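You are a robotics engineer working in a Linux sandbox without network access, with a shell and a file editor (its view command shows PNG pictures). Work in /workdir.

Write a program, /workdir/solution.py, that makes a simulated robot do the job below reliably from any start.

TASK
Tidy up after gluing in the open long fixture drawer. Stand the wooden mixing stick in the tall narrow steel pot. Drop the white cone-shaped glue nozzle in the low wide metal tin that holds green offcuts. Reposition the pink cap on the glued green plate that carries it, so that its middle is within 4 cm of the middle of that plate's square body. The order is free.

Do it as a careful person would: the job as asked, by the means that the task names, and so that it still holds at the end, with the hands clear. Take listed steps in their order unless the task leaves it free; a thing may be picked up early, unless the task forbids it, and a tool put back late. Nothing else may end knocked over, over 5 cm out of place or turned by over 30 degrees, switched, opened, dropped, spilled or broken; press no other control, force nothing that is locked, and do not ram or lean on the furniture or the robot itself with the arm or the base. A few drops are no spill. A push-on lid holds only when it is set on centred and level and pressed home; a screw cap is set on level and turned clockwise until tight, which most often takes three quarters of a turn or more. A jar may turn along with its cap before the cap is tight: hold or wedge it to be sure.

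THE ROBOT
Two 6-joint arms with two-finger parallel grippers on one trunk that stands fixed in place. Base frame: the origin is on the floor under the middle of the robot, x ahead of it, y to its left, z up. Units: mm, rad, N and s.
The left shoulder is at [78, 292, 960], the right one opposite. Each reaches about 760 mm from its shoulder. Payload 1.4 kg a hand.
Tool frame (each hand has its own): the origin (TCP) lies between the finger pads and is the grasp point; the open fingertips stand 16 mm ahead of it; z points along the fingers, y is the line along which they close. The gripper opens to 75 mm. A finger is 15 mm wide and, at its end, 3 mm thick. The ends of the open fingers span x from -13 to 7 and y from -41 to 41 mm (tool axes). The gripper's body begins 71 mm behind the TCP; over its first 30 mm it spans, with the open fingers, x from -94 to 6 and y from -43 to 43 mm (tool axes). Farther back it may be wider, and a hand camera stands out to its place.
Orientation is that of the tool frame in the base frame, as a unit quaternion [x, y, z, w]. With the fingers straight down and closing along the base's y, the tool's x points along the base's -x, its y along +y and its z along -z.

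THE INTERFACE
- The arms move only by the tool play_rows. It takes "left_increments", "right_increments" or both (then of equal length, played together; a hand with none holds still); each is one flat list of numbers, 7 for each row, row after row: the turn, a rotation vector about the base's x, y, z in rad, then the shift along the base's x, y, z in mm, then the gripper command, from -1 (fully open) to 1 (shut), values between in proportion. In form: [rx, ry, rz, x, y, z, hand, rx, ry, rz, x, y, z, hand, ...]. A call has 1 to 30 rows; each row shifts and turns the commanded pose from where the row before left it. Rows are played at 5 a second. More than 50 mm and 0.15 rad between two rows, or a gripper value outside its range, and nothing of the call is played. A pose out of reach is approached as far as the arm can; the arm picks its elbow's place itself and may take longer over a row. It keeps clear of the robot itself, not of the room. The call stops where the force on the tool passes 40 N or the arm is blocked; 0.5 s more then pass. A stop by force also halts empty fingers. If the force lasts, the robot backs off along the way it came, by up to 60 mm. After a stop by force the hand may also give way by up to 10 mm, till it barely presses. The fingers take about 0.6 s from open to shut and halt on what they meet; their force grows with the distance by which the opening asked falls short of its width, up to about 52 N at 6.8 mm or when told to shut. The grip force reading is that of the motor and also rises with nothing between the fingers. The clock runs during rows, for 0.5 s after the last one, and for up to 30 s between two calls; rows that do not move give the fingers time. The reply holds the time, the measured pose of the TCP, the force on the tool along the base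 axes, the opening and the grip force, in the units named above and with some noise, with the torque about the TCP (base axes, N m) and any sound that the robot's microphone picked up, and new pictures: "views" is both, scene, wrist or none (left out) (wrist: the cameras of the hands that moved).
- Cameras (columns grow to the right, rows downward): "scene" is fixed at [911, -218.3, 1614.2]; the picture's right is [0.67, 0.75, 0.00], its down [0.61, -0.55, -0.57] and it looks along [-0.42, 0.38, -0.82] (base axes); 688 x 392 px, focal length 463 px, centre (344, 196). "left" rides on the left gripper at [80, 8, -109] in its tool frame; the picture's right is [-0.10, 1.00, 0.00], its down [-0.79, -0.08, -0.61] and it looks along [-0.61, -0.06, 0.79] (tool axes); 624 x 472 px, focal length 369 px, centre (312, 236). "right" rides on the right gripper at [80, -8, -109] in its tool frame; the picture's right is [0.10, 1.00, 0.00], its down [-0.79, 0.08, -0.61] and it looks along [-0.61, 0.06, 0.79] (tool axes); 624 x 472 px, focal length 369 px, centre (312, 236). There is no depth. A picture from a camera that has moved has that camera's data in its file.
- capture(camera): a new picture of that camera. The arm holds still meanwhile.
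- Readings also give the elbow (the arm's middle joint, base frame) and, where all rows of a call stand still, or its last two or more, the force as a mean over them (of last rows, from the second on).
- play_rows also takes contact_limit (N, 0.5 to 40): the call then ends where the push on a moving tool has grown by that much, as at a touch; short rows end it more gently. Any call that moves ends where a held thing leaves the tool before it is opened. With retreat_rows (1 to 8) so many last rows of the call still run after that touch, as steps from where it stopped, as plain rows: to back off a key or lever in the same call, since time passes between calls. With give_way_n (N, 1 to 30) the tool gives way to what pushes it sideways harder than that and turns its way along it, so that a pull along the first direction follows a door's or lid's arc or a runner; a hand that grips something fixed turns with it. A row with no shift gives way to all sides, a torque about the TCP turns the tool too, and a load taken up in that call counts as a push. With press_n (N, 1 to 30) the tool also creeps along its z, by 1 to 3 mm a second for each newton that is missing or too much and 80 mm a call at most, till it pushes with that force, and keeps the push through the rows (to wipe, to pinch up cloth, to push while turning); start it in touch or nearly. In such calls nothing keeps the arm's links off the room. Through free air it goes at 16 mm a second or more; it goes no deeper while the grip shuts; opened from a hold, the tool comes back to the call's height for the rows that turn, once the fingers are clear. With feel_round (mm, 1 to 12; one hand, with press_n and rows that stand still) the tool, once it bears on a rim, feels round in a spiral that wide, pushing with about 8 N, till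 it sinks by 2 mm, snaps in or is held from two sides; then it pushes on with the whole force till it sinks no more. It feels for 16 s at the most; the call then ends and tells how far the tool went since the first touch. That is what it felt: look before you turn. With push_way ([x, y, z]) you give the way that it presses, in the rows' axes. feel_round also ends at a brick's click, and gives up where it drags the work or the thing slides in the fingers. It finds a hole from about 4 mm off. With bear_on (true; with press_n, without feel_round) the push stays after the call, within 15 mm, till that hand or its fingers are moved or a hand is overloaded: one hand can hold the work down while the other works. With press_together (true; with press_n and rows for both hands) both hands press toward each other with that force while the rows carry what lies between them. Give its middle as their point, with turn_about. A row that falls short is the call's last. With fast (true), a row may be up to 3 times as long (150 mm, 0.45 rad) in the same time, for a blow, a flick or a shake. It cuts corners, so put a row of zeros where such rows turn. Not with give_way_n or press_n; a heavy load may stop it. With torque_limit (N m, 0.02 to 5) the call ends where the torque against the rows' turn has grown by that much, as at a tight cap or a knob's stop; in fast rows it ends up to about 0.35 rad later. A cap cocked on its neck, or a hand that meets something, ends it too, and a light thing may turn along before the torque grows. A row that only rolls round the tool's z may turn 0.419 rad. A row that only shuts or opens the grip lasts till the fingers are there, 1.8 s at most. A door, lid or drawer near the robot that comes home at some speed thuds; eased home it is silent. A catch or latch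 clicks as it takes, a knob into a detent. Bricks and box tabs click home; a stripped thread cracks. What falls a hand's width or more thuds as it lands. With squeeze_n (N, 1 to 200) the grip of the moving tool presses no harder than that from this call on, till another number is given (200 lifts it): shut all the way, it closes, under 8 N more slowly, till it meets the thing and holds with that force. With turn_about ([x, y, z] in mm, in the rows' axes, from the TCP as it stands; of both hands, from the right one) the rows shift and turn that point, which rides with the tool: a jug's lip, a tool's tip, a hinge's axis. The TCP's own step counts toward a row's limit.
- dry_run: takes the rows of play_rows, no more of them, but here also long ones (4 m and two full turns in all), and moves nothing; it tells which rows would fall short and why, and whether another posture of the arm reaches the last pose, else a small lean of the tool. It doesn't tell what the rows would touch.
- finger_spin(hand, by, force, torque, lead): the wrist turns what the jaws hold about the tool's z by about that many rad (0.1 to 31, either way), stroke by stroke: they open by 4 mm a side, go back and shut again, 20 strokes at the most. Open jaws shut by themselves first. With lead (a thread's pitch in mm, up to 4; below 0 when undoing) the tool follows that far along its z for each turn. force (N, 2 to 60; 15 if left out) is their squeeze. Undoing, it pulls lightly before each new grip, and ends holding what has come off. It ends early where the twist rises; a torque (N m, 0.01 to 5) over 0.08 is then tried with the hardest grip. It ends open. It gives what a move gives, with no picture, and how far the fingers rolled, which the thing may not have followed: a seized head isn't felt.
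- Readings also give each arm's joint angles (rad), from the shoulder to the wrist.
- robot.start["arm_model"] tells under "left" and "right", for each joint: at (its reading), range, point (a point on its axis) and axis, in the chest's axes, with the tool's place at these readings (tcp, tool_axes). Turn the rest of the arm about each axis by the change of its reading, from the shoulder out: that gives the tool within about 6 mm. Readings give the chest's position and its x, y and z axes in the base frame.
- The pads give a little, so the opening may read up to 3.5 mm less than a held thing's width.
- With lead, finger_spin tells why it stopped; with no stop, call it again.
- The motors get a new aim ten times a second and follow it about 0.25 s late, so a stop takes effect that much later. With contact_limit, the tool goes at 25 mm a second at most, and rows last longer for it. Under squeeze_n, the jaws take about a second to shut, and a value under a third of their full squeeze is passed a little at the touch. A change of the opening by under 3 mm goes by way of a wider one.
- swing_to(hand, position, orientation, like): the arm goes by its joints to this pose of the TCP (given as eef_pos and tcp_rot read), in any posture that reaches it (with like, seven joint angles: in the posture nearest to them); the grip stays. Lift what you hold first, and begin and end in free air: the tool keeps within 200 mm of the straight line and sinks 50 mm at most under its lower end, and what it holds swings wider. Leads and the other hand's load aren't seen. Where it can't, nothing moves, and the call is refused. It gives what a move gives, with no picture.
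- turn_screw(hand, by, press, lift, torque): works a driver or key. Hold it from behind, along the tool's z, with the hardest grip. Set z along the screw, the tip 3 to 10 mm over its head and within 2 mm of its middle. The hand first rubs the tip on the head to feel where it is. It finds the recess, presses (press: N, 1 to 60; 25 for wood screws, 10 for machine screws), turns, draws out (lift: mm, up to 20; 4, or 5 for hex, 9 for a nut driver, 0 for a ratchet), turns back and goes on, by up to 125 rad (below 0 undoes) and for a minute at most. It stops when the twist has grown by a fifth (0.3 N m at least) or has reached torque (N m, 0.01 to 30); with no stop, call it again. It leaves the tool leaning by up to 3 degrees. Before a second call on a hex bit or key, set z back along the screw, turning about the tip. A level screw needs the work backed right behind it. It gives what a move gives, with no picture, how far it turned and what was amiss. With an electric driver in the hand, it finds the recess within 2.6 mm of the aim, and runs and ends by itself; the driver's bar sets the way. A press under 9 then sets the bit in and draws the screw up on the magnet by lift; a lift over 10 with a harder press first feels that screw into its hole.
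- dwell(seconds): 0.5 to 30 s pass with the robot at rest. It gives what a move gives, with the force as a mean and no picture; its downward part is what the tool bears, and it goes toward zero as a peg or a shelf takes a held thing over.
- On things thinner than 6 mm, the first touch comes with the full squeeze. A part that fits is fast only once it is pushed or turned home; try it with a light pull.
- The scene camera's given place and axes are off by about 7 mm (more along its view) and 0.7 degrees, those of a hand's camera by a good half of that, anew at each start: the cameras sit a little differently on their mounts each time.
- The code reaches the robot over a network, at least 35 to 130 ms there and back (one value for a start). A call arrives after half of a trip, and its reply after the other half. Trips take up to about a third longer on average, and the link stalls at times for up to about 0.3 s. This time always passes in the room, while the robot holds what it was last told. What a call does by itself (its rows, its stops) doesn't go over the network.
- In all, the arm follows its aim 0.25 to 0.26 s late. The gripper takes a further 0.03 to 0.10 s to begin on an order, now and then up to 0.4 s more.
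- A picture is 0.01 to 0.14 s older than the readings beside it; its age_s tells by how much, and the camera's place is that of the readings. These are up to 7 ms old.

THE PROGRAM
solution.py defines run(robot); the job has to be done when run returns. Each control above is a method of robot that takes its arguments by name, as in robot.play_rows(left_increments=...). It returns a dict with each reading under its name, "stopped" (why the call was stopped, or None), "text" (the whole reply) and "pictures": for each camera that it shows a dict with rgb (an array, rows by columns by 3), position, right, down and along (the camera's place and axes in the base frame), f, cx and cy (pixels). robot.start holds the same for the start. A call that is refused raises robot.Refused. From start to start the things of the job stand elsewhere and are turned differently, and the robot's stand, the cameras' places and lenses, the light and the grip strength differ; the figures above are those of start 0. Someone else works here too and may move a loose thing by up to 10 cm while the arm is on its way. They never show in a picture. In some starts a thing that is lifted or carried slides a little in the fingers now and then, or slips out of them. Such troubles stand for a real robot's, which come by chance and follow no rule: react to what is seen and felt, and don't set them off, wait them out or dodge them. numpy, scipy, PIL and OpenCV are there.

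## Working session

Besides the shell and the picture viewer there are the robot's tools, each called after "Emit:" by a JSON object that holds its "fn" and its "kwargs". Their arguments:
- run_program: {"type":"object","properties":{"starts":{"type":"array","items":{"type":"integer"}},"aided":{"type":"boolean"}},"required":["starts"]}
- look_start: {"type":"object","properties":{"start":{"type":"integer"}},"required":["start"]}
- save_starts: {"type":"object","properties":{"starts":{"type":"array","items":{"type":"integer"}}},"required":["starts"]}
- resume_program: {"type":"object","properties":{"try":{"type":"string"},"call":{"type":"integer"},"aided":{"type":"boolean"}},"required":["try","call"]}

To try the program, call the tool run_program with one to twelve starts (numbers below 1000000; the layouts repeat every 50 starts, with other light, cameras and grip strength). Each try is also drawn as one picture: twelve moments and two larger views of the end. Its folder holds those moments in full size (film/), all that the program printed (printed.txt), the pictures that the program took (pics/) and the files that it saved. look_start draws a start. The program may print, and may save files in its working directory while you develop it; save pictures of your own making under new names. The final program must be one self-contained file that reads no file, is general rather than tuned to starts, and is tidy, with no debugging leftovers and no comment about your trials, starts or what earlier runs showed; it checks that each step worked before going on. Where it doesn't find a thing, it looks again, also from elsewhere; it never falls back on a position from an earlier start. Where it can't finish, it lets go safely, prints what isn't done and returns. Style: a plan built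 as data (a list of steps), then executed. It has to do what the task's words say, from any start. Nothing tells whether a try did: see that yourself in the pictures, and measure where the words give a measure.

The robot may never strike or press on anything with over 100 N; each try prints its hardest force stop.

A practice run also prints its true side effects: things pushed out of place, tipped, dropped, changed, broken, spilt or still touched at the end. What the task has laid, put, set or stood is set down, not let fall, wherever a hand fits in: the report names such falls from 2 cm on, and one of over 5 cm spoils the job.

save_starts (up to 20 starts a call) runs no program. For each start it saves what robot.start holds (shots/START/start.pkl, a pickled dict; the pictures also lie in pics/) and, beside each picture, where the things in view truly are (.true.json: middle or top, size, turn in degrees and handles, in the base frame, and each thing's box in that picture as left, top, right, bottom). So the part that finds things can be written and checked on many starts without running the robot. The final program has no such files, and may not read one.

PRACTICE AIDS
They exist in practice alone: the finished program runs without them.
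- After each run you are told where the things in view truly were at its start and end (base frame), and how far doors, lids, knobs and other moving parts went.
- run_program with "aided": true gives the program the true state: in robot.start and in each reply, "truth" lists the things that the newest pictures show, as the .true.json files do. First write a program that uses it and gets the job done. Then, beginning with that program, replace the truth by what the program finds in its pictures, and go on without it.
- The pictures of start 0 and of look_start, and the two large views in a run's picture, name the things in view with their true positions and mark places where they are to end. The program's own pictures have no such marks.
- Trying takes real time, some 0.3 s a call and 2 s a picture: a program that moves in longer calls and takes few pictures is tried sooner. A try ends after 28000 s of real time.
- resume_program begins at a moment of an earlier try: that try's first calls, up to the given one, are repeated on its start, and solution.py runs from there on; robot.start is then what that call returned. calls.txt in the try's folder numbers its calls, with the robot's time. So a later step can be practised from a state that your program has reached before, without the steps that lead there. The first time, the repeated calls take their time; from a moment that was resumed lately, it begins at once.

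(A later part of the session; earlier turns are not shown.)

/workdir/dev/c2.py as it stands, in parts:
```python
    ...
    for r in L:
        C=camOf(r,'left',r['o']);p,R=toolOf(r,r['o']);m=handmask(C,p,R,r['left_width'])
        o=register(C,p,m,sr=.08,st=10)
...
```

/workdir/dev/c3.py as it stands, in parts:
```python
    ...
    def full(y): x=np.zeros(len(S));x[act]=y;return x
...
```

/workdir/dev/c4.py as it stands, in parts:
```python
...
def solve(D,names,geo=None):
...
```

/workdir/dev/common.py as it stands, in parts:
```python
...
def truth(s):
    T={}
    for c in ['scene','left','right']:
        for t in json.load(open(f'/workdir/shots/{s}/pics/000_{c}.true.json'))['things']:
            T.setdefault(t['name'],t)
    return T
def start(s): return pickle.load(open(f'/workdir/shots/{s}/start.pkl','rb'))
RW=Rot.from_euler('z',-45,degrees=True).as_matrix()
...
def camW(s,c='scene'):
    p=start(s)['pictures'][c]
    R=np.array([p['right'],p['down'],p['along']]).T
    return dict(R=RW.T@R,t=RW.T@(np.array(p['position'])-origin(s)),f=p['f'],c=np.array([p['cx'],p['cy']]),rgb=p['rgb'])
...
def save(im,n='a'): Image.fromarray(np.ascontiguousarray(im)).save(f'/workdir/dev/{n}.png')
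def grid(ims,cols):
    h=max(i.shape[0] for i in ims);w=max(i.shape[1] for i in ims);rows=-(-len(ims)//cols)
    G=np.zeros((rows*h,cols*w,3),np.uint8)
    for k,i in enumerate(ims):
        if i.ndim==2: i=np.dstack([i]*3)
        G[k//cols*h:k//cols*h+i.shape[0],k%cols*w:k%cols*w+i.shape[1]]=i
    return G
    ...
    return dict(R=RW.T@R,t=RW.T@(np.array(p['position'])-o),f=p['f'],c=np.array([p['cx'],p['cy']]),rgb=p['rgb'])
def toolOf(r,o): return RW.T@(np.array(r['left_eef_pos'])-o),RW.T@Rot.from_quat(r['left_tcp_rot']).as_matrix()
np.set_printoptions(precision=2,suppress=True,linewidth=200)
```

View /workdir/dev/a.png

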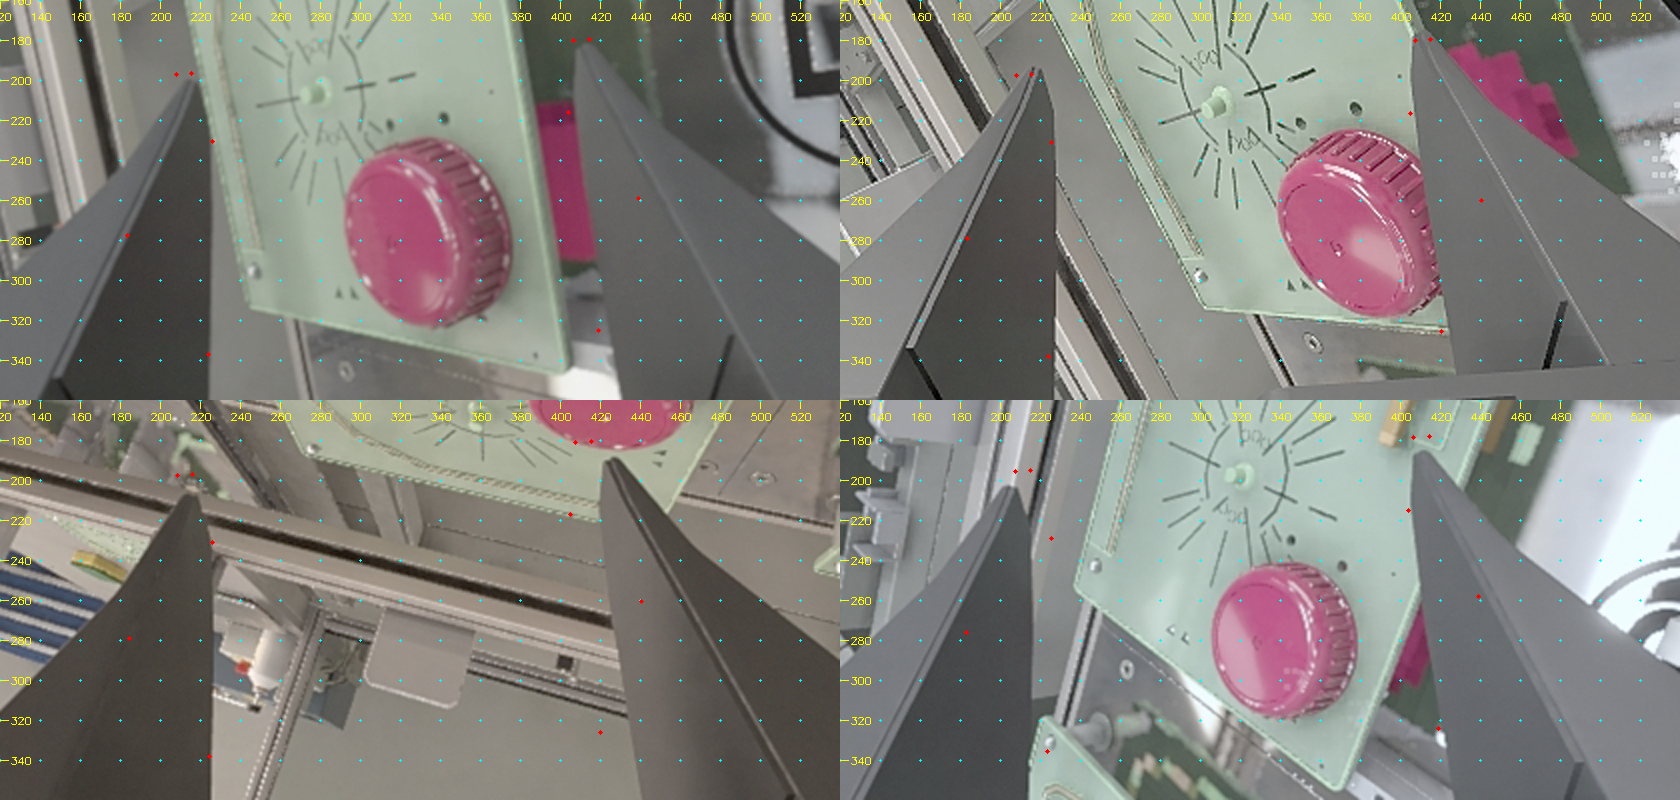

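```bash
mkdir -p /workdir/src; cd /workdir; cat > src/a_head.py <<'E'
"""Tidies the long fixture drawer: nozzle into the tin, cap to the plate's middle, stick into the pot.

All places are in the drawer's frame: the origin lies on the room's floor under the middle of the square
body of the plate that carries the cap, x points into the machine, y along the drawer, z up (mm, rad).
"""
from functools import cached_property

import cv2
import numpy as np
from scipy.ndimage import gaussian_filter1d
from scipy.spatial.transform import Rotation

UP = np.array([0.0, 0.0, 1.0])

# The fixture.
FLOOR_Z, PLATE_Z = 760.0, 802.0
PLATES = [np.array([(-111, 122.5), (111.5, 122.5), (111.5, -122.5), (-72, -122.5), (-72, -200), (-111, -200)]),
          np.array([(-111, 215), (-111, 537), (-72, 537), (-72, 460), (111.5, 460), (111.5, 215)])]
NUB = np.array([0.0, 8.0])
DRAWER = np.array([(-323, -230, 700), (160, 530, FLOOR_Z)])
OVERHEAD = np.array([[(63, -760, 866), (93, 600, 896)],      # cross bar
                     [(63, -175, 896), (93, -145, 1700)],    # post
                     [(93, -40, 870), (110, 50, 940)]])      # block on the bar
FURNITURE = np.concatenate([OVERHEAD, [
    DRAWER,
    [(-329, -238, 700), (-323, 537, 866)],                   # clear front panel
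    [(-111, -122, 790), (111, 122, PLATE_Z)],                # the plates and their tabs
    [(-111, -200, 797), (-72, -122, PLATE_Z)],
    [(-111, 215, 790), (111, 537, PLATE_Z)],
    [(-146, -110, 760), (-100, -88, 798)],                   # the blocks that carry them
    [(-146, 100, 760), (-100, 125, 798)],
    [(-146, 213, 760), (-100, 238, 798)],
    [(-146, 425, 760), (-100, 448, 798)]]])


class Trouble(Exception):
    """A step did not go as it should."""


# ---------------------------------------------------------------- geometry

def unit(v):
    return v / np.maximum(np.linalg.norm(v, axis=-1, keepdims=True), 1e-9)


def dot(a, b):
    return (a * b).sum(-1)


def length(v):
    return np.linalg.norm(v, axis=-1)


def vec(*parts):
    return np.stack(np.broadcast_arrays(*parts), -1).astype(float)


def heading(angle):
    return vec(np.cos(angle), np.sin(angle), 0)


def turn(rotvec):
    rotvec = np.asarray(rotvec, float)
    return Rotation.from_rotvec(rotvec.reshape(-1, 3)).as_matrix().reshape(rotvec.shape + (3,))


def turn_between(first, second):
    """The rotation vector that takes the first axes to the second."""
    both = second @ np.swapaxes(first, -1, -2)
    return Rotation.from_matrix(both.reshape(-1, 3, 3)).as_rotvec().reshape(both.shape[:-1])


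def apply(axes, v):
    return (axes @ np.asarray(v, float)[..., None])[..., 0]


def unapply(axes, v):
    return apply(np.swapaxes(axes, -1, -2), v)


def combinations(*values):
    return np.stack(np.meshgrid(*values, indexing="ij"), -1).reshape(-1, len(values)).astype(float)


def box_distance(points, boxes):
    nearest = np.full(points.shape[:-1], np.inf, np.float32)
    x, y, z = np.moveaxis(points, -1, 0).astype(np.float32)
    for middle, half in zip(boxes.mean(1).astype(np.float32), (np.diff(boxes, axis=1)[:, 0] / 2).astype(np.float32)):
        a, b, c = abs(x - middle[0]) - half[0], abs(y - middle[1]) - half[1], abs(z - middle[2]) - half[2]
        outside = np.sqrt(np.maximum(a, 0) ** 2 + np.maximum(b, 0) ** 2 + np.maximum(c, 0) ** 2)
        nearest = np.minimum(nearest, outside + np.minimum(np.maximum(a, np.maximum(b, c)), 0))
    return nearest


E
cat > src/b_view.py <<'E'
# ---------------------------------------------------------------- pictures

def ramp(value, low, high):
    return np.clip((value - low) / (high - low), 0, 1).astype(np.float32)


class View:
    """A picture, with its camera's place and axes (right, down, along) and the parts that are hidden."""

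    def __init__(self, picture, place=None, axes=None):
        self.rgb = np.asarray(picture["rgb"])
        self.focal, self.centre = picture["f"], np.array([picture["cx"], picture["cy"]], float)
        self.place = np.array(picture["position"], float) if place is None else place
        self.axes = np.array([picture["right"], picture["down"], picture["along"]]).T if axes is None else axes
        self.clear = np.ones(self.rgb.shape[:2], np.float32)

    def pixel(self, points):
        local = (points - self.place) @ self.axes
        return local[..., :2] / np.maximum(local[..., 2:], 1.0) * self.focal + self.centre

    def shift(self, change):
        """Turns and shifts the camera by a little, in its own axes."""
        self.place, self.axes = self.place + self.axes @ change[3:], self.axes @ turn(change[:3])

    @staticmethod
    def sample(image, pixels):
        flat = np.clip(pixels.reshape(-1, 2) - 0.5, -9, 9999).astype(np.float32)
        padded = np.resize(flat, (len(flat) // 1024 + 1, 1024, 2))
        values = cv2.remap(image, padded, None, cv2.INTER_LINEAR).reshape((-1,) + image.shape[2:])
        return values[:len(flat)].reshape(pixels.shape[:-1] + image.shape[2:])

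    def at(self, image, points):
        return self.sample(image, self.pixel(points))

    def hide(self, corners, border):
        hull = cv2.convexHull(np.clip(self.pixel(corners), -5000, 5000).astype(np.int32))
        cv2.fillConvexPoly(self.clear, hull, 0)
        cv2.polylines(self.clear, [hull], True, 0, 2 * border)

    @cached_property
    def colour(self):
        """The picture without its colour cast."""
        image = self.rgb.astype(np.float32)
        logs = np.log(image[(image.max(-1) < 235) & (image.min(-1) > 20)])
        return image * np.exp(-np.median(logs - logs.mean(-1, keepdims=True), 0))

    @cached_property
    def green(self):
        r, g, b = np.moveaxis(self.colour, -1, 0)
        excess = g - 0.7 * r - 0.3 * b
        bright = g[(excess > 12) & (g > 70)]
        usual = np.median(bright) if len(bright) > 200 else 150
        return ramp(excess / usual, 0, 0.09) * ramp(g / usual, 0.35, 0.8)

    @cached_property
    def pink(self):
        r, g, b = np.moveaxis(self.colour, -1, 0)
        return ramp((r - g) / (r + 30), 0.05, 0.3) * ramp((b - g) / (r + 30), -0.02, 0.06)

    @cached_property
    def wood(self):
        r, g, b = np.moveaxis(self.colour, -1, 0)
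        return ramp((r - b) / (r + 30), 0.05, 0.3) * ramp((r - g) / (r + 30), -0.04, 0.08) * ramp(g - b, 0, 12)

    @cached_property
    def light(self):
        return np.log(self.colour.mean(-1) + 15)


def plate_edges(view):
    """Points along the plates' outlines as this camera sees them, with the way along and the way out."""
    points, along = [], []
    for plate in PLATES:
        for a, b in zip(plate, np.roll(plate, -1, 0)):
            steps = np.arange(7, length(b - a) - 6, 7)[:, None]
            points += [(*p, PLATE_Z) for p in a + unit(b - a) * steps]
            along += [(*unit(b - a), 0)] * len(steps)
    points, along = np.array(points), np.array(along)
    out = np.cross(UP, along)
    points[dot(view.place - points, out) > 0, 2] -= 2
    return points, along, out


def fit_camera(view, field, clear, edges, spread):
    """Moves the view's camera so that the edges lie where the field falls off. spread is the covariance of
    that move beforehand. Returns the move and its covariance afterwards, or None if they don't fit."""
    points, along, out = edges
    before, move, left = (view.place, view.axes), np.zeros(6), spread
    for widest in (60, 30, 15, 8, 4, 3):
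        pixels = view.pixel(points)
        normal = unit(view.pixel(points + along) - pixels)[:, ::-1] * [1, -1]
        normal *= np.sign(dot(view.pixel(points + out) - pixels, normal))[:, None]
        local = (points - view.place) @ view.axes
        depth = np.maximum(local[:, 2:], 30)
        pull = np.c_[normal, -dot(normal, local[:, :2] / depth)] * view.focal / depth
        slope = np.c_[np.cross(pull, local), -pull]
        reach = np.clip(3 * np.sqrt(dot(slope @ spread, slope)) + 2, 3, widest)
        blur = max(np.median(reach) / 8, 0.8)
        steps = np.arange(-widest - 8, widest + 8.01, 0.25)
        probes = pixels[:, None] + normal[:, None] * steps[:, None]
        fall = -gaussian_filter1d(view.sample(field, probes), 4 * blur, axis=1, order=1) * 10 * blur
        fall *= (gaussian_filter1d(view.sample(clear, probes), 4 * blur, axis=1) > 0.98) & (abs(steps) < reach[:, None])
        best = (fall * np.exp(-0.25 * (steps / reach[:, None]) ** 2)).argmax(1)
        seen = view.sample(clear, pixels) > 0.99
        found = seen & (fall[np.arange(len(best)), best] > 0.25)
        slope, wanted, scale = slope[found], steps[best][found] + slope[found] @ move, np.maximum(reach[found] / 6, 1)
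        for softness in (4, 2, 1, 1, 1, 1):
            weight = 0.3 / (scale ** 2 + ((slope @ move - wanted) / softness) ** 2)
            left = np.linalg.inv(slope.T * weight @ slope + np.linalg.inv(spread))
            move = left @ (slope.T * weight @ wanted)
        view.place, view.axes = before
        view.shift(move)
    fitting = (abs(slope @ move - wanted) < 1.5).sum()
    if fitting < max(15, 0.4 * seen.sum()) or move @ np.linalg.solve(spread, move) > 45:
        view.place, view.axes = before
        return None
    return move, left


E
cat > dev/lib.py <<'E'
import sys,glob; sys.path.insert(0,'/workdir/dev')
exec(''.join(open(f).read() for f in sorted(glob.glob('/workdir/src/[a-y]_*.py'))))
from common import truth,start,RW,origin,zoom,save,grid,pickle,json
np.set_printoptions(precision=2,suppress=True,linewidth=220)
def viewW(pic,o):
    v=View(pic);v.place=RW.T@(v.place-o);v.axes=RW.T@v.axes;return v
def mark(im,uv,col=(255,0,0),k=1,r=1):
    for a in np.reshape(uv,(-1,2)):
        if abs(a).max()<3000: cv2.circle(im,tuple((a*k).astype(int).tolist()),r,col,-1)
E
cat > dev/f1.py <<'E'
from lib import *
# finger outline: segments, y is relative to the inner face
seg=np.array([[(-9,0,11),(-35,0,-21)],[(5,3.5,12),(6,7,-4)],[(6,10,-12),(6,21,-34)]],float)
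def edges(seg,h):
    P=[];A=[];O=[];I=[]
    for s in(1,-1):
        for k,(a,b) in enumerate(seg):
            for t in np.linspace(0,1,8):
                p=a+(b-a)*t;P.append([p[0],s*(h+p[1]),p[2]]);A.append(unit(b-a)*[1,s,1]);O.append([0,s if k else -s,0]);I.append((s,k,t))
    return np.array(P),np.array(A),np.array(O,float),np.array(I)
V=[]
for s in range(40):
    st=start(s);v=View(st['pictures']['left']);R=Rotation.from_quat(st['left_tcp_rot']).as_matrix()
    V.append((v,R.T@(v.place-st['left_eef_pos']),R.T@v.axes,st['left_width']/2))
S=np.diag(np.r_[[.008]*3,2.5,2.5,5]**2)
for it in range(6):
    M=[];res=[];ims=[]
    for v,t,R,h in V:
        v.place,v.axes=t,R;P,A,O,I=edges(seg,h)
        o=fit_camera(v,-v.light*1.5,v.clear,(P,A,O),S)
        im=(255*(v.rgb/255.)**.6).astype(np.uint8);mark(im,v.pixel(P));ims.append(im[160:360,100:540])
        if o is None: continue
        M.append(o[0]);px=v.pixel(P);n=unit(v.pixel(P+A)-px)[:,::-1]*[1,-1];n*=np.sign(dot(v.pixel(P+O)-px,n))[:,None]
        st=np.arange(-12,12.01,.25);f=gaussian_filter1d(v.sample(v.light,px[:,None]+n[:,None]*st[:,None]),4,axis=1,order=1);f[:,abs(st)>6]=0
        e=px+n*st[f.argmax(1)][:,None];v.place,v.axes=t,R
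        res.append(dot(e-v.pixel(P),n)/dot(v.pixel(P+O)-v.pixel(P),n)*np.where(I[:,1]>0,1,-1))
    M=np.array(M);r=np.mean(res,0);print(len(M),'mean',np.degrees(M.mean(0)[:3]),M.mean(0)[3:],'sd',np.degrees(M.std(0)[:3]),M.std(0)[3:]);
    if it==5: print(r.reshape(6,8))
    for k in range(3):
        m=I[:,1]==k;c=np.polyfit(I[m,2],r[m],1);seg[k,:,1]+=[c[1],c[0]+c[1]]
print(seg.round(1).tolist());save(grid(ims[:20],4))
E
cd dev; export OMP_NUM_THREADS=1 OPENBLAS_NUM_THREADS=1; time python f1.py
```

```text
34 mean [-0.04 -0.03 -0.05] [-0.18 -1.9   2.19] sd [0.15 0.13 0.16] [1.66 1.56 4.7 ]
39 mean [-0.16 -0.04 -0.02] [-0.29 -0.61  0.62] sd [0.11 0.14 0.13] [1.81 1.87 4.99]
39 mean [-0.04 -0.03  0.  ] [-0.29 -0.5   0.76] sd [0.11 0.15 0.13] [1.81 1.89 4.99]
39 mean [-0.02 -0.03  0.01] [-0.3  -0.44  0.7 ] sd [0.11 0.14 0.13] [1.81 1.89 4.98]
39 mean [-0.01 -0.03  0.  ] [-0.3  -0.44  0.7 ] sd [0.1  0.15 0.13] [1.81 1.89 4.99]
40 mean [-0.   -0.04  0.  ] [-0.35 -0.5   0.87] sd [0.11 0.15 0.13] [1.82 1.9  5.  ]
[[ 0.9   0.48  0.22  0.44  0.4   0.41  0.47  0.64]
 [ 0.83  0.73  0.59  0.61  0.55  0.62  0.46  0.4 ]
 [ 0.25  0.33  0.4   0.2   0.23  0.4   0.31  0.43]
 [-0.48 -0.38 -0.39 -0.67 -0.47 -0.36 -0.31 -0.32]
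 [-0.52 -0.84 -0.75 -1.21 -0.51 -0.39 -0.37 -0.34]
 [-0.35 -0.48 -0.16 -0.49 -0.35 -0.49 -0.46 -0.51]]
[[[-9.0, -0.4, 11.0], [-35.0, 0.8, -21.0]], [[5.0, 4.3, 12.0], [6.0, 6.8, -4.0]], [[6.0, 8.7, -12.0], [6.0, 17.7, -34.0]]]
real	0m21.552s
user	0m18.516s
sys	0m2.516s
```

View /workdir/dev/a.png

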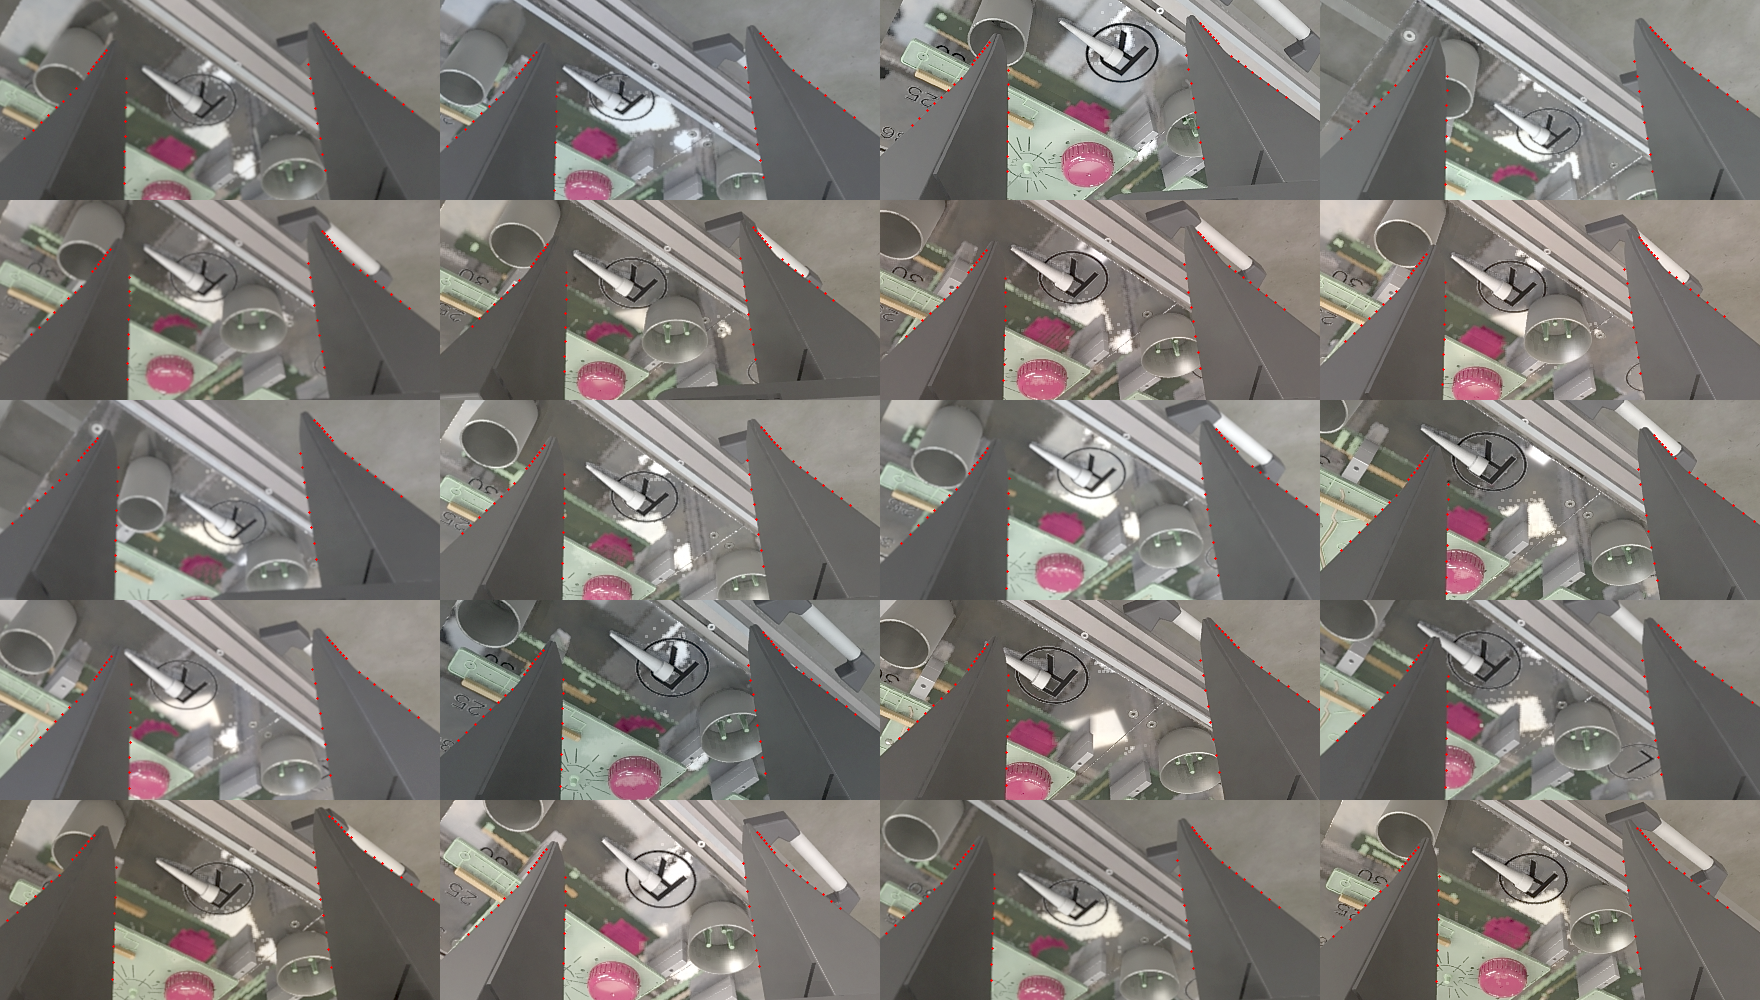

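```bash
cd /workdir; cat >> src/b_view.py <<'E'
def find_drawer(view):
    """The drawer's origin and axes in the view's frame, from the pair of plates; None if they aren't seen."""
    cell, low, size, half = 6.0, np.array([-400.0, -1300.0]), 440, 110
    ground = low + cell * combinations(np.arange(size), np.arange(size))
    points = np.c_[ground, np.full(len(ground), PLATE_Z)]
    field = view.at(np.maximum(view.green, view.pink) - 0.3, points).reshape(size, size)
    best = (0.0, None, None)
    for yaw in np.radians(np.arange(-120, 120, 3)):
        shape = np.zeros((2 * half + 1, 2 * half + 1), np.float32)
        for plate in PLATES:
            corners = plate @ turn(UP * yaw)[:2, :2].T / cell + half
            cv2.fillPoly(shape, [np.round(corners[:, ::-1] * 16).astype(np.int32)], 1, shift=4)
        pattern = 3 * shape - 2 * cv2.dilate(shape, np.ones((9, 9), np.uint8))
        scores = cv2.matchTemplate(field, pattern, cv2.TM_CCORR) / shape.sum()
        origin = np.r_[low + cell * (np.array(np.unravel_index(scores.argmax(), scores.shape)) + half), 0]
        if scores.max() > best[0] and origin @ heading(yaw) > 0:
            best = (scores.max(), origin, turn(UP * yaw))
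    return best[1:] if best[0] > 0.15 else None


def hide_overhead(view):
    for box in OVERHEAD:
        corners = combinations(*box.T)
        slices = np.concatenate([np.linspace(a, b, 12) for a in corners for b in corners])
        ahead = slices[(slices - view.place) @ view.axes[:, 2] > 60]
        if len(ahead):
            view.hide(ahead, 3)


E
cat > dev/f2.py <<'E'
from lib import *
import time
ims=[]
for s in range(40):
    pic=start(s)['pictures']['scene'];v=View(pic);t=time.time();r=find_drawer(v)
    if r is None: print(s,None);continue
    o,A=r;v.place=A.T@(v.place-o);v.axes=A.T@v.axes;hide_overhead(v)
    # prior: frame error about the plate
    p0,R0=v.place,v.axes
    H=np.zeros((6,6));H[:3,:3]=R0.T;H[3:,3:]=R0.T;H[3:,:3]=R0.T@np.cross(np.eye(3),p0-[0,100,800]).T
    S=H@np.diag(np.r_[.001,.001,.03,6,6,1]**2)@H.T+np.diag(np.r_[[.01]*3,4,4,8]**2)
    f=fit_camera(v,v.green,v.clear,plate_edges(v),S)
    im=v.rgb.copy();im[v.clear==0]//=2;mark(im,v.pixel(plate_edges(v)[0]),r=0);ims.append(im)
    c=truth(s);e=[]
    yaw=np.degrees(np.arctan2(A[1,0],A[0,0]));tw=viewW(pic,origin(s))
    print(s,(o-origin(s))[:2].round(),yaw.round(),None if f is None else (np.degrees(turn_between(tw.axes,v.axes)),v.place-tw.place),'%.1fs'%(time.time()-t))
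save(grid(ims[:9],3))
E
cd dev; export OMP_NUM_THREADS=1 OPENBLAS_NUM_THREADS=1; time python f2.py | sed 's/array//g'
```

```text
0 [4. 3.] -45.0 (([-0.51, -0.03, -0.3 ]), ([-3.93,  0.56, -3.23])) 1.3s
1 [-1.  9.] -45.0 (([-0.31,  0.05, -0.2 ]), ([ 3.46,  1.47, -1.64])) 1.2s
2 [-3. 10.] -45.0 (([-0.02,  0.02, -0.33]), ([ 7.71, -2.91, -1.52])) 1.2s
3 [-1.  3.] -45.0 (([ 0.05, -0.1 , -0.34]), ([5.42, 0.5 , 1.1 ])) 1.3s
4 [ 4. -9.] -45.0 (([-0.01, -0.04, -0.04]), ([-7.84,  0.81, -0.67])) 1.2s
5 [-19.  -8.] -42.0 (([ 0.56,  0.35, -0.99]), ([ 9.37, -2.67, -8.47])) 1.4s
6 [-2.  5.] -45.0 (([ 0.08, -0.29,  0.14]), ([ 3.91, -3.35, -3.2 ])) 1.2s
7 [-7.  4.] -45.0 (([ 0.23, -0.08, -0.13]), ([ 5.29, -0.97, -0.34])) 1.0s
8 [-1.  9.] -45.0 (([ 0.07, -0.05,  0.39]), ([ 5.03, -7.87, -0.75])) 1.1s
9 [-1.  9.] -45.0 (([ 0.05, -0.16,  0.05]), ([ -1.41, -10.22,  -8.8 ])) 1.2s
10 [-8.  3.] -45.0 (([-0.03, -0.04,  0.23]), ([8.26, 1.14, 2.  ])) 1.1s
11 [-9. -8.] -45.0 (([ 0.16, -0.39, -0.7 ]), ([-10.63,   4.84, -11.57])) 1.2s
12 [17. 22.] -42.0 (([-0.29,  0.28, -0.79]), ([  8.58, -17.73,   3.51])) 1.0s
13 [  9. -14.] -45.0 (([-0.14, -0.09, -0.62]), ([-10.89,   6.38,   2.74])) 1.0s
14 [-8. -3.] -45.0 (([ 0.38, -0.42,  0.2 ]), ([-7.17,  1.77, -9.44])) 0.9s
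15 [-8.  3.] -45.0 (([ 0.23,  0.27, -0.16]), ([ 2.23, -0.1 ,  0.33])) 0.9s
16 [ 4. 15.] -45.0 (([-0.09, -0.71,  0.69]), ([-13.79,  -6.64, -17.58])) 0.9s
17 [4. 5.] -45.0 (([-0.34, -0.2 , -0.26]), ([ -7.83,  -5.26, -12.39])) 0.9s
18 [5. 3.] -45.0 (([-0.17,  0.03, -0.17]), ([-3.56,  2.12,  3.9 ])) 0.8s
19 [-20.  -3.] -45.0 (([ 0.47, -0.25,  0.52]), ([ 6.56,  8.54, -4.84])) 0.9s
20 [16. 21.] -45.0 (([-0.54, -0.15, -0.08]), ([ -3.72,   0.86, -12.3 ])) 0.9s
21 [11.  9.] -45.0 (([-0.04,  0.03,  0.1 ]), ([ -2.98, -15.33,   0.05])) 0.8s
22 [-2. -1.] -45.0 (([ 0.09, -0.13, -0.68]), ([-9.47, 12.03,  6.05])) 0.8s
23 [-1.  3.] -42.0 (([ 0.04,  0.39, -0.36]), ([ 7.32, -6.43, -4.45])) 0.8s
24 [11. 22.] -45.0 (([-0.59, -0.15,  0.06]), ([ 0.93, -2.54, -8.26])) 1.0s
25 [-19.  15.] -42.0 (([-0.12,  0.63,  0.05]), ([20.4 ,  8.52,  3.83])) 1.1s
26 [-1. -8.] -45.0 (([ 0.07,  0.04, -0.31]), ([-10.38,   3.39,  -0.64])) 1.0s
27 [-19.   9.] -45.0 (([-0.  ,  0.38,  0.53]), ([ 9.8 ,  0.49, -3.72])) 1.2s
28 [ 3. -2.] -45.0 (([-0.36, -0.16, -0.3 ]), ([-5.59, -2.41, -1.85])) 1.2s
29 [ 5. -3.] -45.0 (([ 0.13,  0.01, -0.33]), ([-3.6 , -4.2 , -3.61])) 1.0s
30 [-7. -2.] -45.0 (([ 0.05,  0.24, -0.81]), ([ 3.42, 10.05, -0.15])) 1.0s
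31 [3. 4.] -45.0 (([-0.55,  0.23,  0.81]), ([ 2.26, -9.09, -1.92])) 0.9s
32 [-7. -3.] -42.0 (([0.21, 0.68, 0.16]), ([  0.3,  -3.6, -10.3])) 0.9s
33 [ 4. -3.] -45.0 (([ 0.16, -0.25,  0.29]), ([-6.3 , -0.9 , -1.79])) 1.0s
34 [-19.   9.] -42.0 (([0.09, 0.67, 0.54]), ([ 15.72,  -6.2 , -12.04])) 1.0s
35 [ -32. -645.] -45.0 (([0.  , 0.44, 0.29]), ([-431.28,  473.32,   -2.1 ])) 0.8s
36 [ -7. -14.] -45.0 (([0.58, 0.14, 0.22]), ([ 10.27,   2.61, -16.47])) 0.9s
37 [-15.   4.] -45.0 (([ 0.49, -0.04, -2.33]), ([41.51, 13.78, -4.  ])) 0.8s
38 [ 11. -15.] -45.0 (([-0.2 ,  0.14, -0.34]), ([-20.95,   1.15,  -5.2 ])) 0.8s
39 [ 5. 16.] -45.0 (([-0.2 , -0.16,  0.13]), ([ -3.04, -11.69,  -9.43])) 1.0s
real	0m43.791s
user	0m42.740s
sys	0m1.194s
```

View /workdir/dev/a.png

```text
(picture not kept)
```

```bash
cd /workdir; ls src; cat > dev/f3.py <<'E'
from lib import *
ims=[]
for s in [35,37,16,38]:
    pic=start(s)['pictures']['scene'];v=View(pic);o,A=find_drawer(v)
    v.place=A.T@(v.place-o);v.axes=A.T@v.axes;hide_overhead(v)
    p0,R0=v.place,v.axes
    H=np.zeros((6,6));H[:3,:3]=R0.T;H[3:,3:]=R0.T;H[3:,:3]=R0.T@np.cross(np.eye(3),p0-[0,100,800]).T
    S=H@np.diag(np.r_[.001,.001,.03,6,6,1]**2)@H.T+np.diag(np.r_[[.01]*3,4,4,8]**2)
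    f=fit_camera(v,v.green,v.clear,plate_edges(v),S)
    im=v.rgb.copy();mark(im,v.pixel(plate_edges(v)[0]),r=1);ims+=[im,(v.green*255).astype(np.uint8)]
save(grid(ims,2))
E
cd dev; export OMP_NUM_THREADS=1 OPENBLAS_NUM_THREADS=1; python f3.py
```

```text
a_head.py
b_view.py
```

View /workdir/dev/a.png

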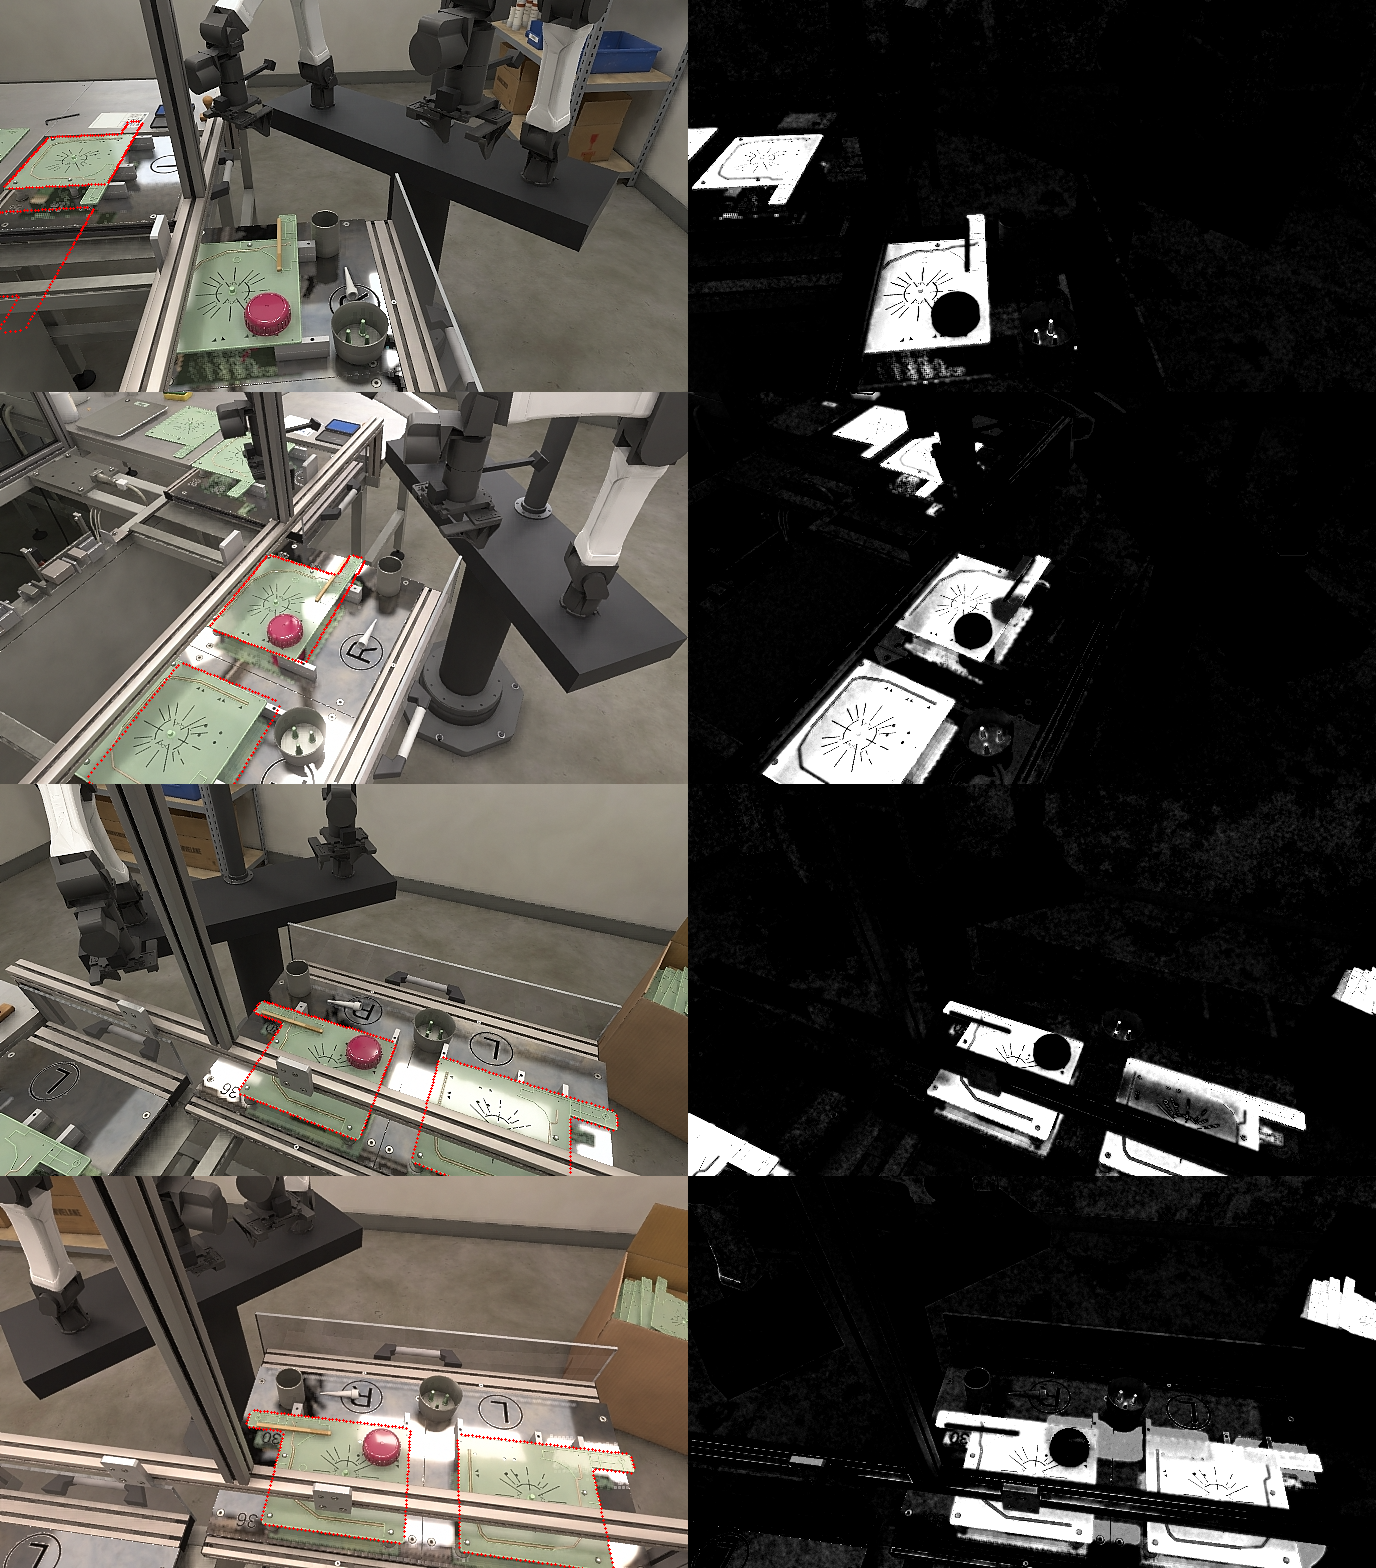

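```bash
cd /workdir; python - <<'E'
s=open('src/b_view.py').read()
s=s.replace("""        return image * np.exp(-np.median(logs - logs.mean(-1, keepdims=True), 0))
""","""        cast = np.exp(-np.median(logs - logs.mean(-1, keepdims=True), 0))
        return image * (cast + (1 - cast) * ramp(image.min(-1, keepdims=True), 215, 245))
""")
i=s.index('def fit_camera');j=s.index('def hide_overhead')
s=s[:i]+'''def edge_probes(view, field, clear, edges, reach):
    """For each edge point in sight: how its pixel moves outward with the camera, and how steeply the field
    falls at the returned steps along its normal."""
    points, along, out = edges
    seen = view.at(clear, points) > 0.99
    points, along, out = points[seen], along[seen], out[seen]
    pixels, local = view.pixel(points), (points - view.place) @ view.axes
    normal = unit(view.pixel(points + along) - pixels)[:, ::-1] * [1, -1]
    normal *= np.sign(dot(view.pixel(points + out) - pixels, normal))[:, None]
    pull = np.c_[normal, -dot(normal, local[:, :2] / local[:, 2:])] * view.focal / local[:, 2:]
    steps = np.arange(-reach - 3, reach + 3.01, 0.25)
    probes = pixels[:, None] + normal[:, None] * steps[:, None]
    fall = -10 * gaussian_filter1d(view.sample(field, probes), 4, axis=1, order=1)
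    fall *= (minimum_filter1d(view.sample(clear, probes), 17, axis=1) > 0.99) & (abs(steps) <= reach)
    return np.c_[np.cross(pull, local), -pull], steps, np.clip(fall, 0, 1.2)


def fit_camera(view, field, clear, edges, spread):
    """Moves the view's camera so that the edges lie where the field falls off. spread is the covariance of
    that move beforehand. Returns the move and its covariance afterwards, or None if the edges don't fit."""
    before, firmness, chance = (view.place, view.axes), np.linalg.inv(spread), np.random.default_rng(0)
    slope, steps, fall = edge_probes(view, field, clear, edges, 80)
    if len(slope) < 15:
        return None
    elite = chance.multivariate_normal(np.zeros(6), 1.5 * spread, 6000)
    for _ in range(9):
        width = max(np.median((elite @ slope.T).std(0)) / 3, 1)
        trials = np.r_[elite, chance.multivariate_normal(elite.mean(0), 1.5 * np.cov(elite.T), 2000)]
        index = np.clip((trials @ slope.T - steps[0]) * 4 + 0.5, 0, len(steps) - 1).astype(int)
        gain = maximum_filter1d(np.minimum(fall, 0.6), int(8 * width) + 1, axis=1)[np.arange(len(slope)), index]
        elite = trials[np.argsort(0.2 * dot(trials @ firmness, trials) - gain.sum(1))[:100]]
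    move = elite[0]
    for reach in (6, 4, 2.5):
        view.shift(move)
        slope, steps, fall = edge_probes(view, field, clear, edges, reach)
        view.place, view.axes = before
        best = (fall * np.exp(-0.25 * (steps / reach) ** 2)).argmax(1)
        found = fall.max(1) > 0.25
        slope, wanted = slope[found], steps[best][found] + slope[found] @ move
        for _ in range(5):
            weight = 0.3 / (1 + (slope @ move - wanted) ** 2)
            left = np.linalg.inv(slope.T * weight @ slope + firmness)
            move = left @ (slope.T * weight @ wanted)
    if (abs(slope @ move - wanted) < 1.5).sum() < max(15, 0.4 * len(found)) or move @ firmness @ move > 45:
        return None
    view.shift(move)
    return move, left


def find_drawer(picture):
    """The drawer's origin and axes in the base frame, from its plates and the cap; None if they aren't seen."""
    view, cell, low, size, half = View(picture), 6.0, np.array([-400.0, -1300.0]), 440, 110
    ground = low + cell * combinations(np.arange(size), np.arange(size))
    points = np.c_[ground, np.full(len(ground), PLATE_Z)]
    field = view.at(np.maximum(view.green, view.pink) - 0.3, points).reshape(size, size)
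    pink = view.at(view.pink, points).reshape(size, size)
    best, origin, axes = 0.15, None, None
    for yaw in np.radians(np.arange(-120, 120, 3)):
        shape = np.zeros((2 * half + 1, 2 * half + 1), np.float32)
        for plate in PLATES:
            corners = plate @ turn(UP * yaw)[:2, :2].T / cell + half
            cv2.fillPoly(shape, [np.round(corners[:, ::-1] * 16).astype(np.int32)], 1, shift=4)
        pattern = (3 * shape - 2 * cv2.dilate(shape, np.ones((9, 9), np.uint8))) / shape.sum()
        scores = cv2.matchTemplate(field, pattern, cv2.TM_CCORR)
        scores *= ramp(cv2.matchTemplate(pink, shape, cv2.TM_CCORR) * cell ** 2, 500, 1800)
        at = np.r_[low + cell * (np.array(np.unravel_index(scores.argmax(), scores.shape)) + half), 0]
        if scores.max() > best and at @ heading(yaw) > 0:
            best, origin, axes = scores.max(), at, turn(UP * yaw)
    if origin is None:
        return None
    given = View(picture)
    view.place, view.axes = (view.place - origin) @ axes, axes.T @ view.axes
    hide_overhead(view)
    if not fit_camera(view, view.green, view.clear, plate_edges(view), fixed_camera_spread(view, 0.03, 6)):
        return None
    axes = turn(UP * turn_between(view.axes, given.axes)[2])
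    ray = given.axes @ view.axes.T @ (UP * PLATE_Z - view.place)
    return given.place + ray * (PLATE_Z - given.place[2]) / ray[2] - UP * PLATE_Z, axes


def fixed_camera_spread(view, yaw, shift):
    """The covariance of a fixed camera's pose, when the drawer's is known to this yaw and shift."""
    ways = np.array([np.r_[UP, np.cross(UP, view.place)] * yaw, [0, 0, 0, shift, 0, 0], [0, 0, 0, 0, shift, 0]])
    ways = (ways.reshape(3, 2, 3) @ view.axes).reshape(3, 6)
    return ways.T @ ways + np.diag([0.01, 0.01, 0.01, 4, 4, 8]) ** 2


'''+s[j:]
open('src/b_view.py','w').write(s)
s=open('src/a_head.py').read()
s=s.replace("import gaussian_filter1d","import gaussian_filter1d, maximum_filter1d, minimum_filter1d")
open('src/a_head.py','w').write(s)
E
cat > dev/f2.py <<'E'
from lib import *
import time
ims=[];E=[]
for s in range(40):
    pic=start(s)['pictures']['scene'];t=time.time();r=find_drawer(pic)
    if r is None: print(s,None);continue
    o,A=r;v=View(pic);v.place=A.T@(v.place-o);v.axes=A.T@v.axes;hide_overhead(v)
    f=fit_camera(v,v.green,v.clear,plate_edges(v),fixed_camera_spread(v,.01,3))
    im=v.rgb.copy();mark(im,v.pixel(plate_edges(v)[0]),r=0);ims.append(im)
    yaw=np.degrees(np.arctan2(A[1,0],A[0,0]));E.append([*(o-origin(s))[:2],yaw+45])
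    print(s,(o-origin(s))[:2].round(),yaw.round(1),'ok' if f else None,end=' | ')
print(np.mean(E,0),np.std(E,0),time.time()-t)
save(grid([ims[i] for i in(35,37,16,38)],2))
E
cd dev; export OMP_NUM_THREADS=1 OPENBLAS_NUM_THREADS=1; time python f2.py
```

```text
0 [5. 2.] -44.7 ok | 1 [1. 9.] -44.8 ok | 2 [-3.  5.] -44.6 ok | 3 [-3.  2.] -44.7 ok | 4 [ 5. -6.] -44.9 ok | 5 [ -7. -17.] -44.1 ok | 6 [-6.  6.] -45.1 ok | 7 [-9.  2.] -44.9 ok | 8 [-2. 11.] -45.4 ok | 9 [1. 7.] -45.1 ok | 10 [-6.  7.] -45.2 ok | 11 [-10. -12.] -44.3 ok | 12 [21. 19.] -44.2 ok | 13 [  9. -11.] -44.4 ok | 14 [-12.  -2.] -45.2 ok | 15 [ 1. -5.] -44.8 ok | 16 [-3. 11.] -45.7 ok | 17 [4. 5.] -44.8 ok | 18 [7. 0.] -44.8 ok | 19 [-22.   1.] -45.5 ok | 20 [13. 15.] -44.9 ok | 21 [13. 10.] -45.1 ok | 22 [ 2. -3.] -44.3 ok | 23 [ 6. -3.] -44.6 ok | 24 [13. 20.] -45.0 ok | 25 [-13.   5.] -45.0 ok | 26 [ 2. -8.] -44.7 ok | 27 [-11.  -0.] -45.5 ok | 28 [ 7. -1.] -44.7 ok | 29 [ 4. -5.] -44.7 ok | 30 [  1. -10.] -44.1 ok | 31 [2. 8.] -45.8 ok | 32 [  5. -15.] -45.2 ok | 33 [-1. -1.] -45.3 ok | 34 [-7.  2.] -45.5 ok | 35 [ 9. -5.] -44.9 ok | 36 [-11. -19.] -45.2 ok | 37 [-7. -7.] -45.3 ok | 38 [ 15. -16.] -44.7 ok | 39 [ 4. 12.] -45.1 ok | [0.44 0.31 0.07] [8.72 9.46 0.42] 2.980858325958252
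real	2m2.516s
user	1m50.015s
sys	0m2.358s
```

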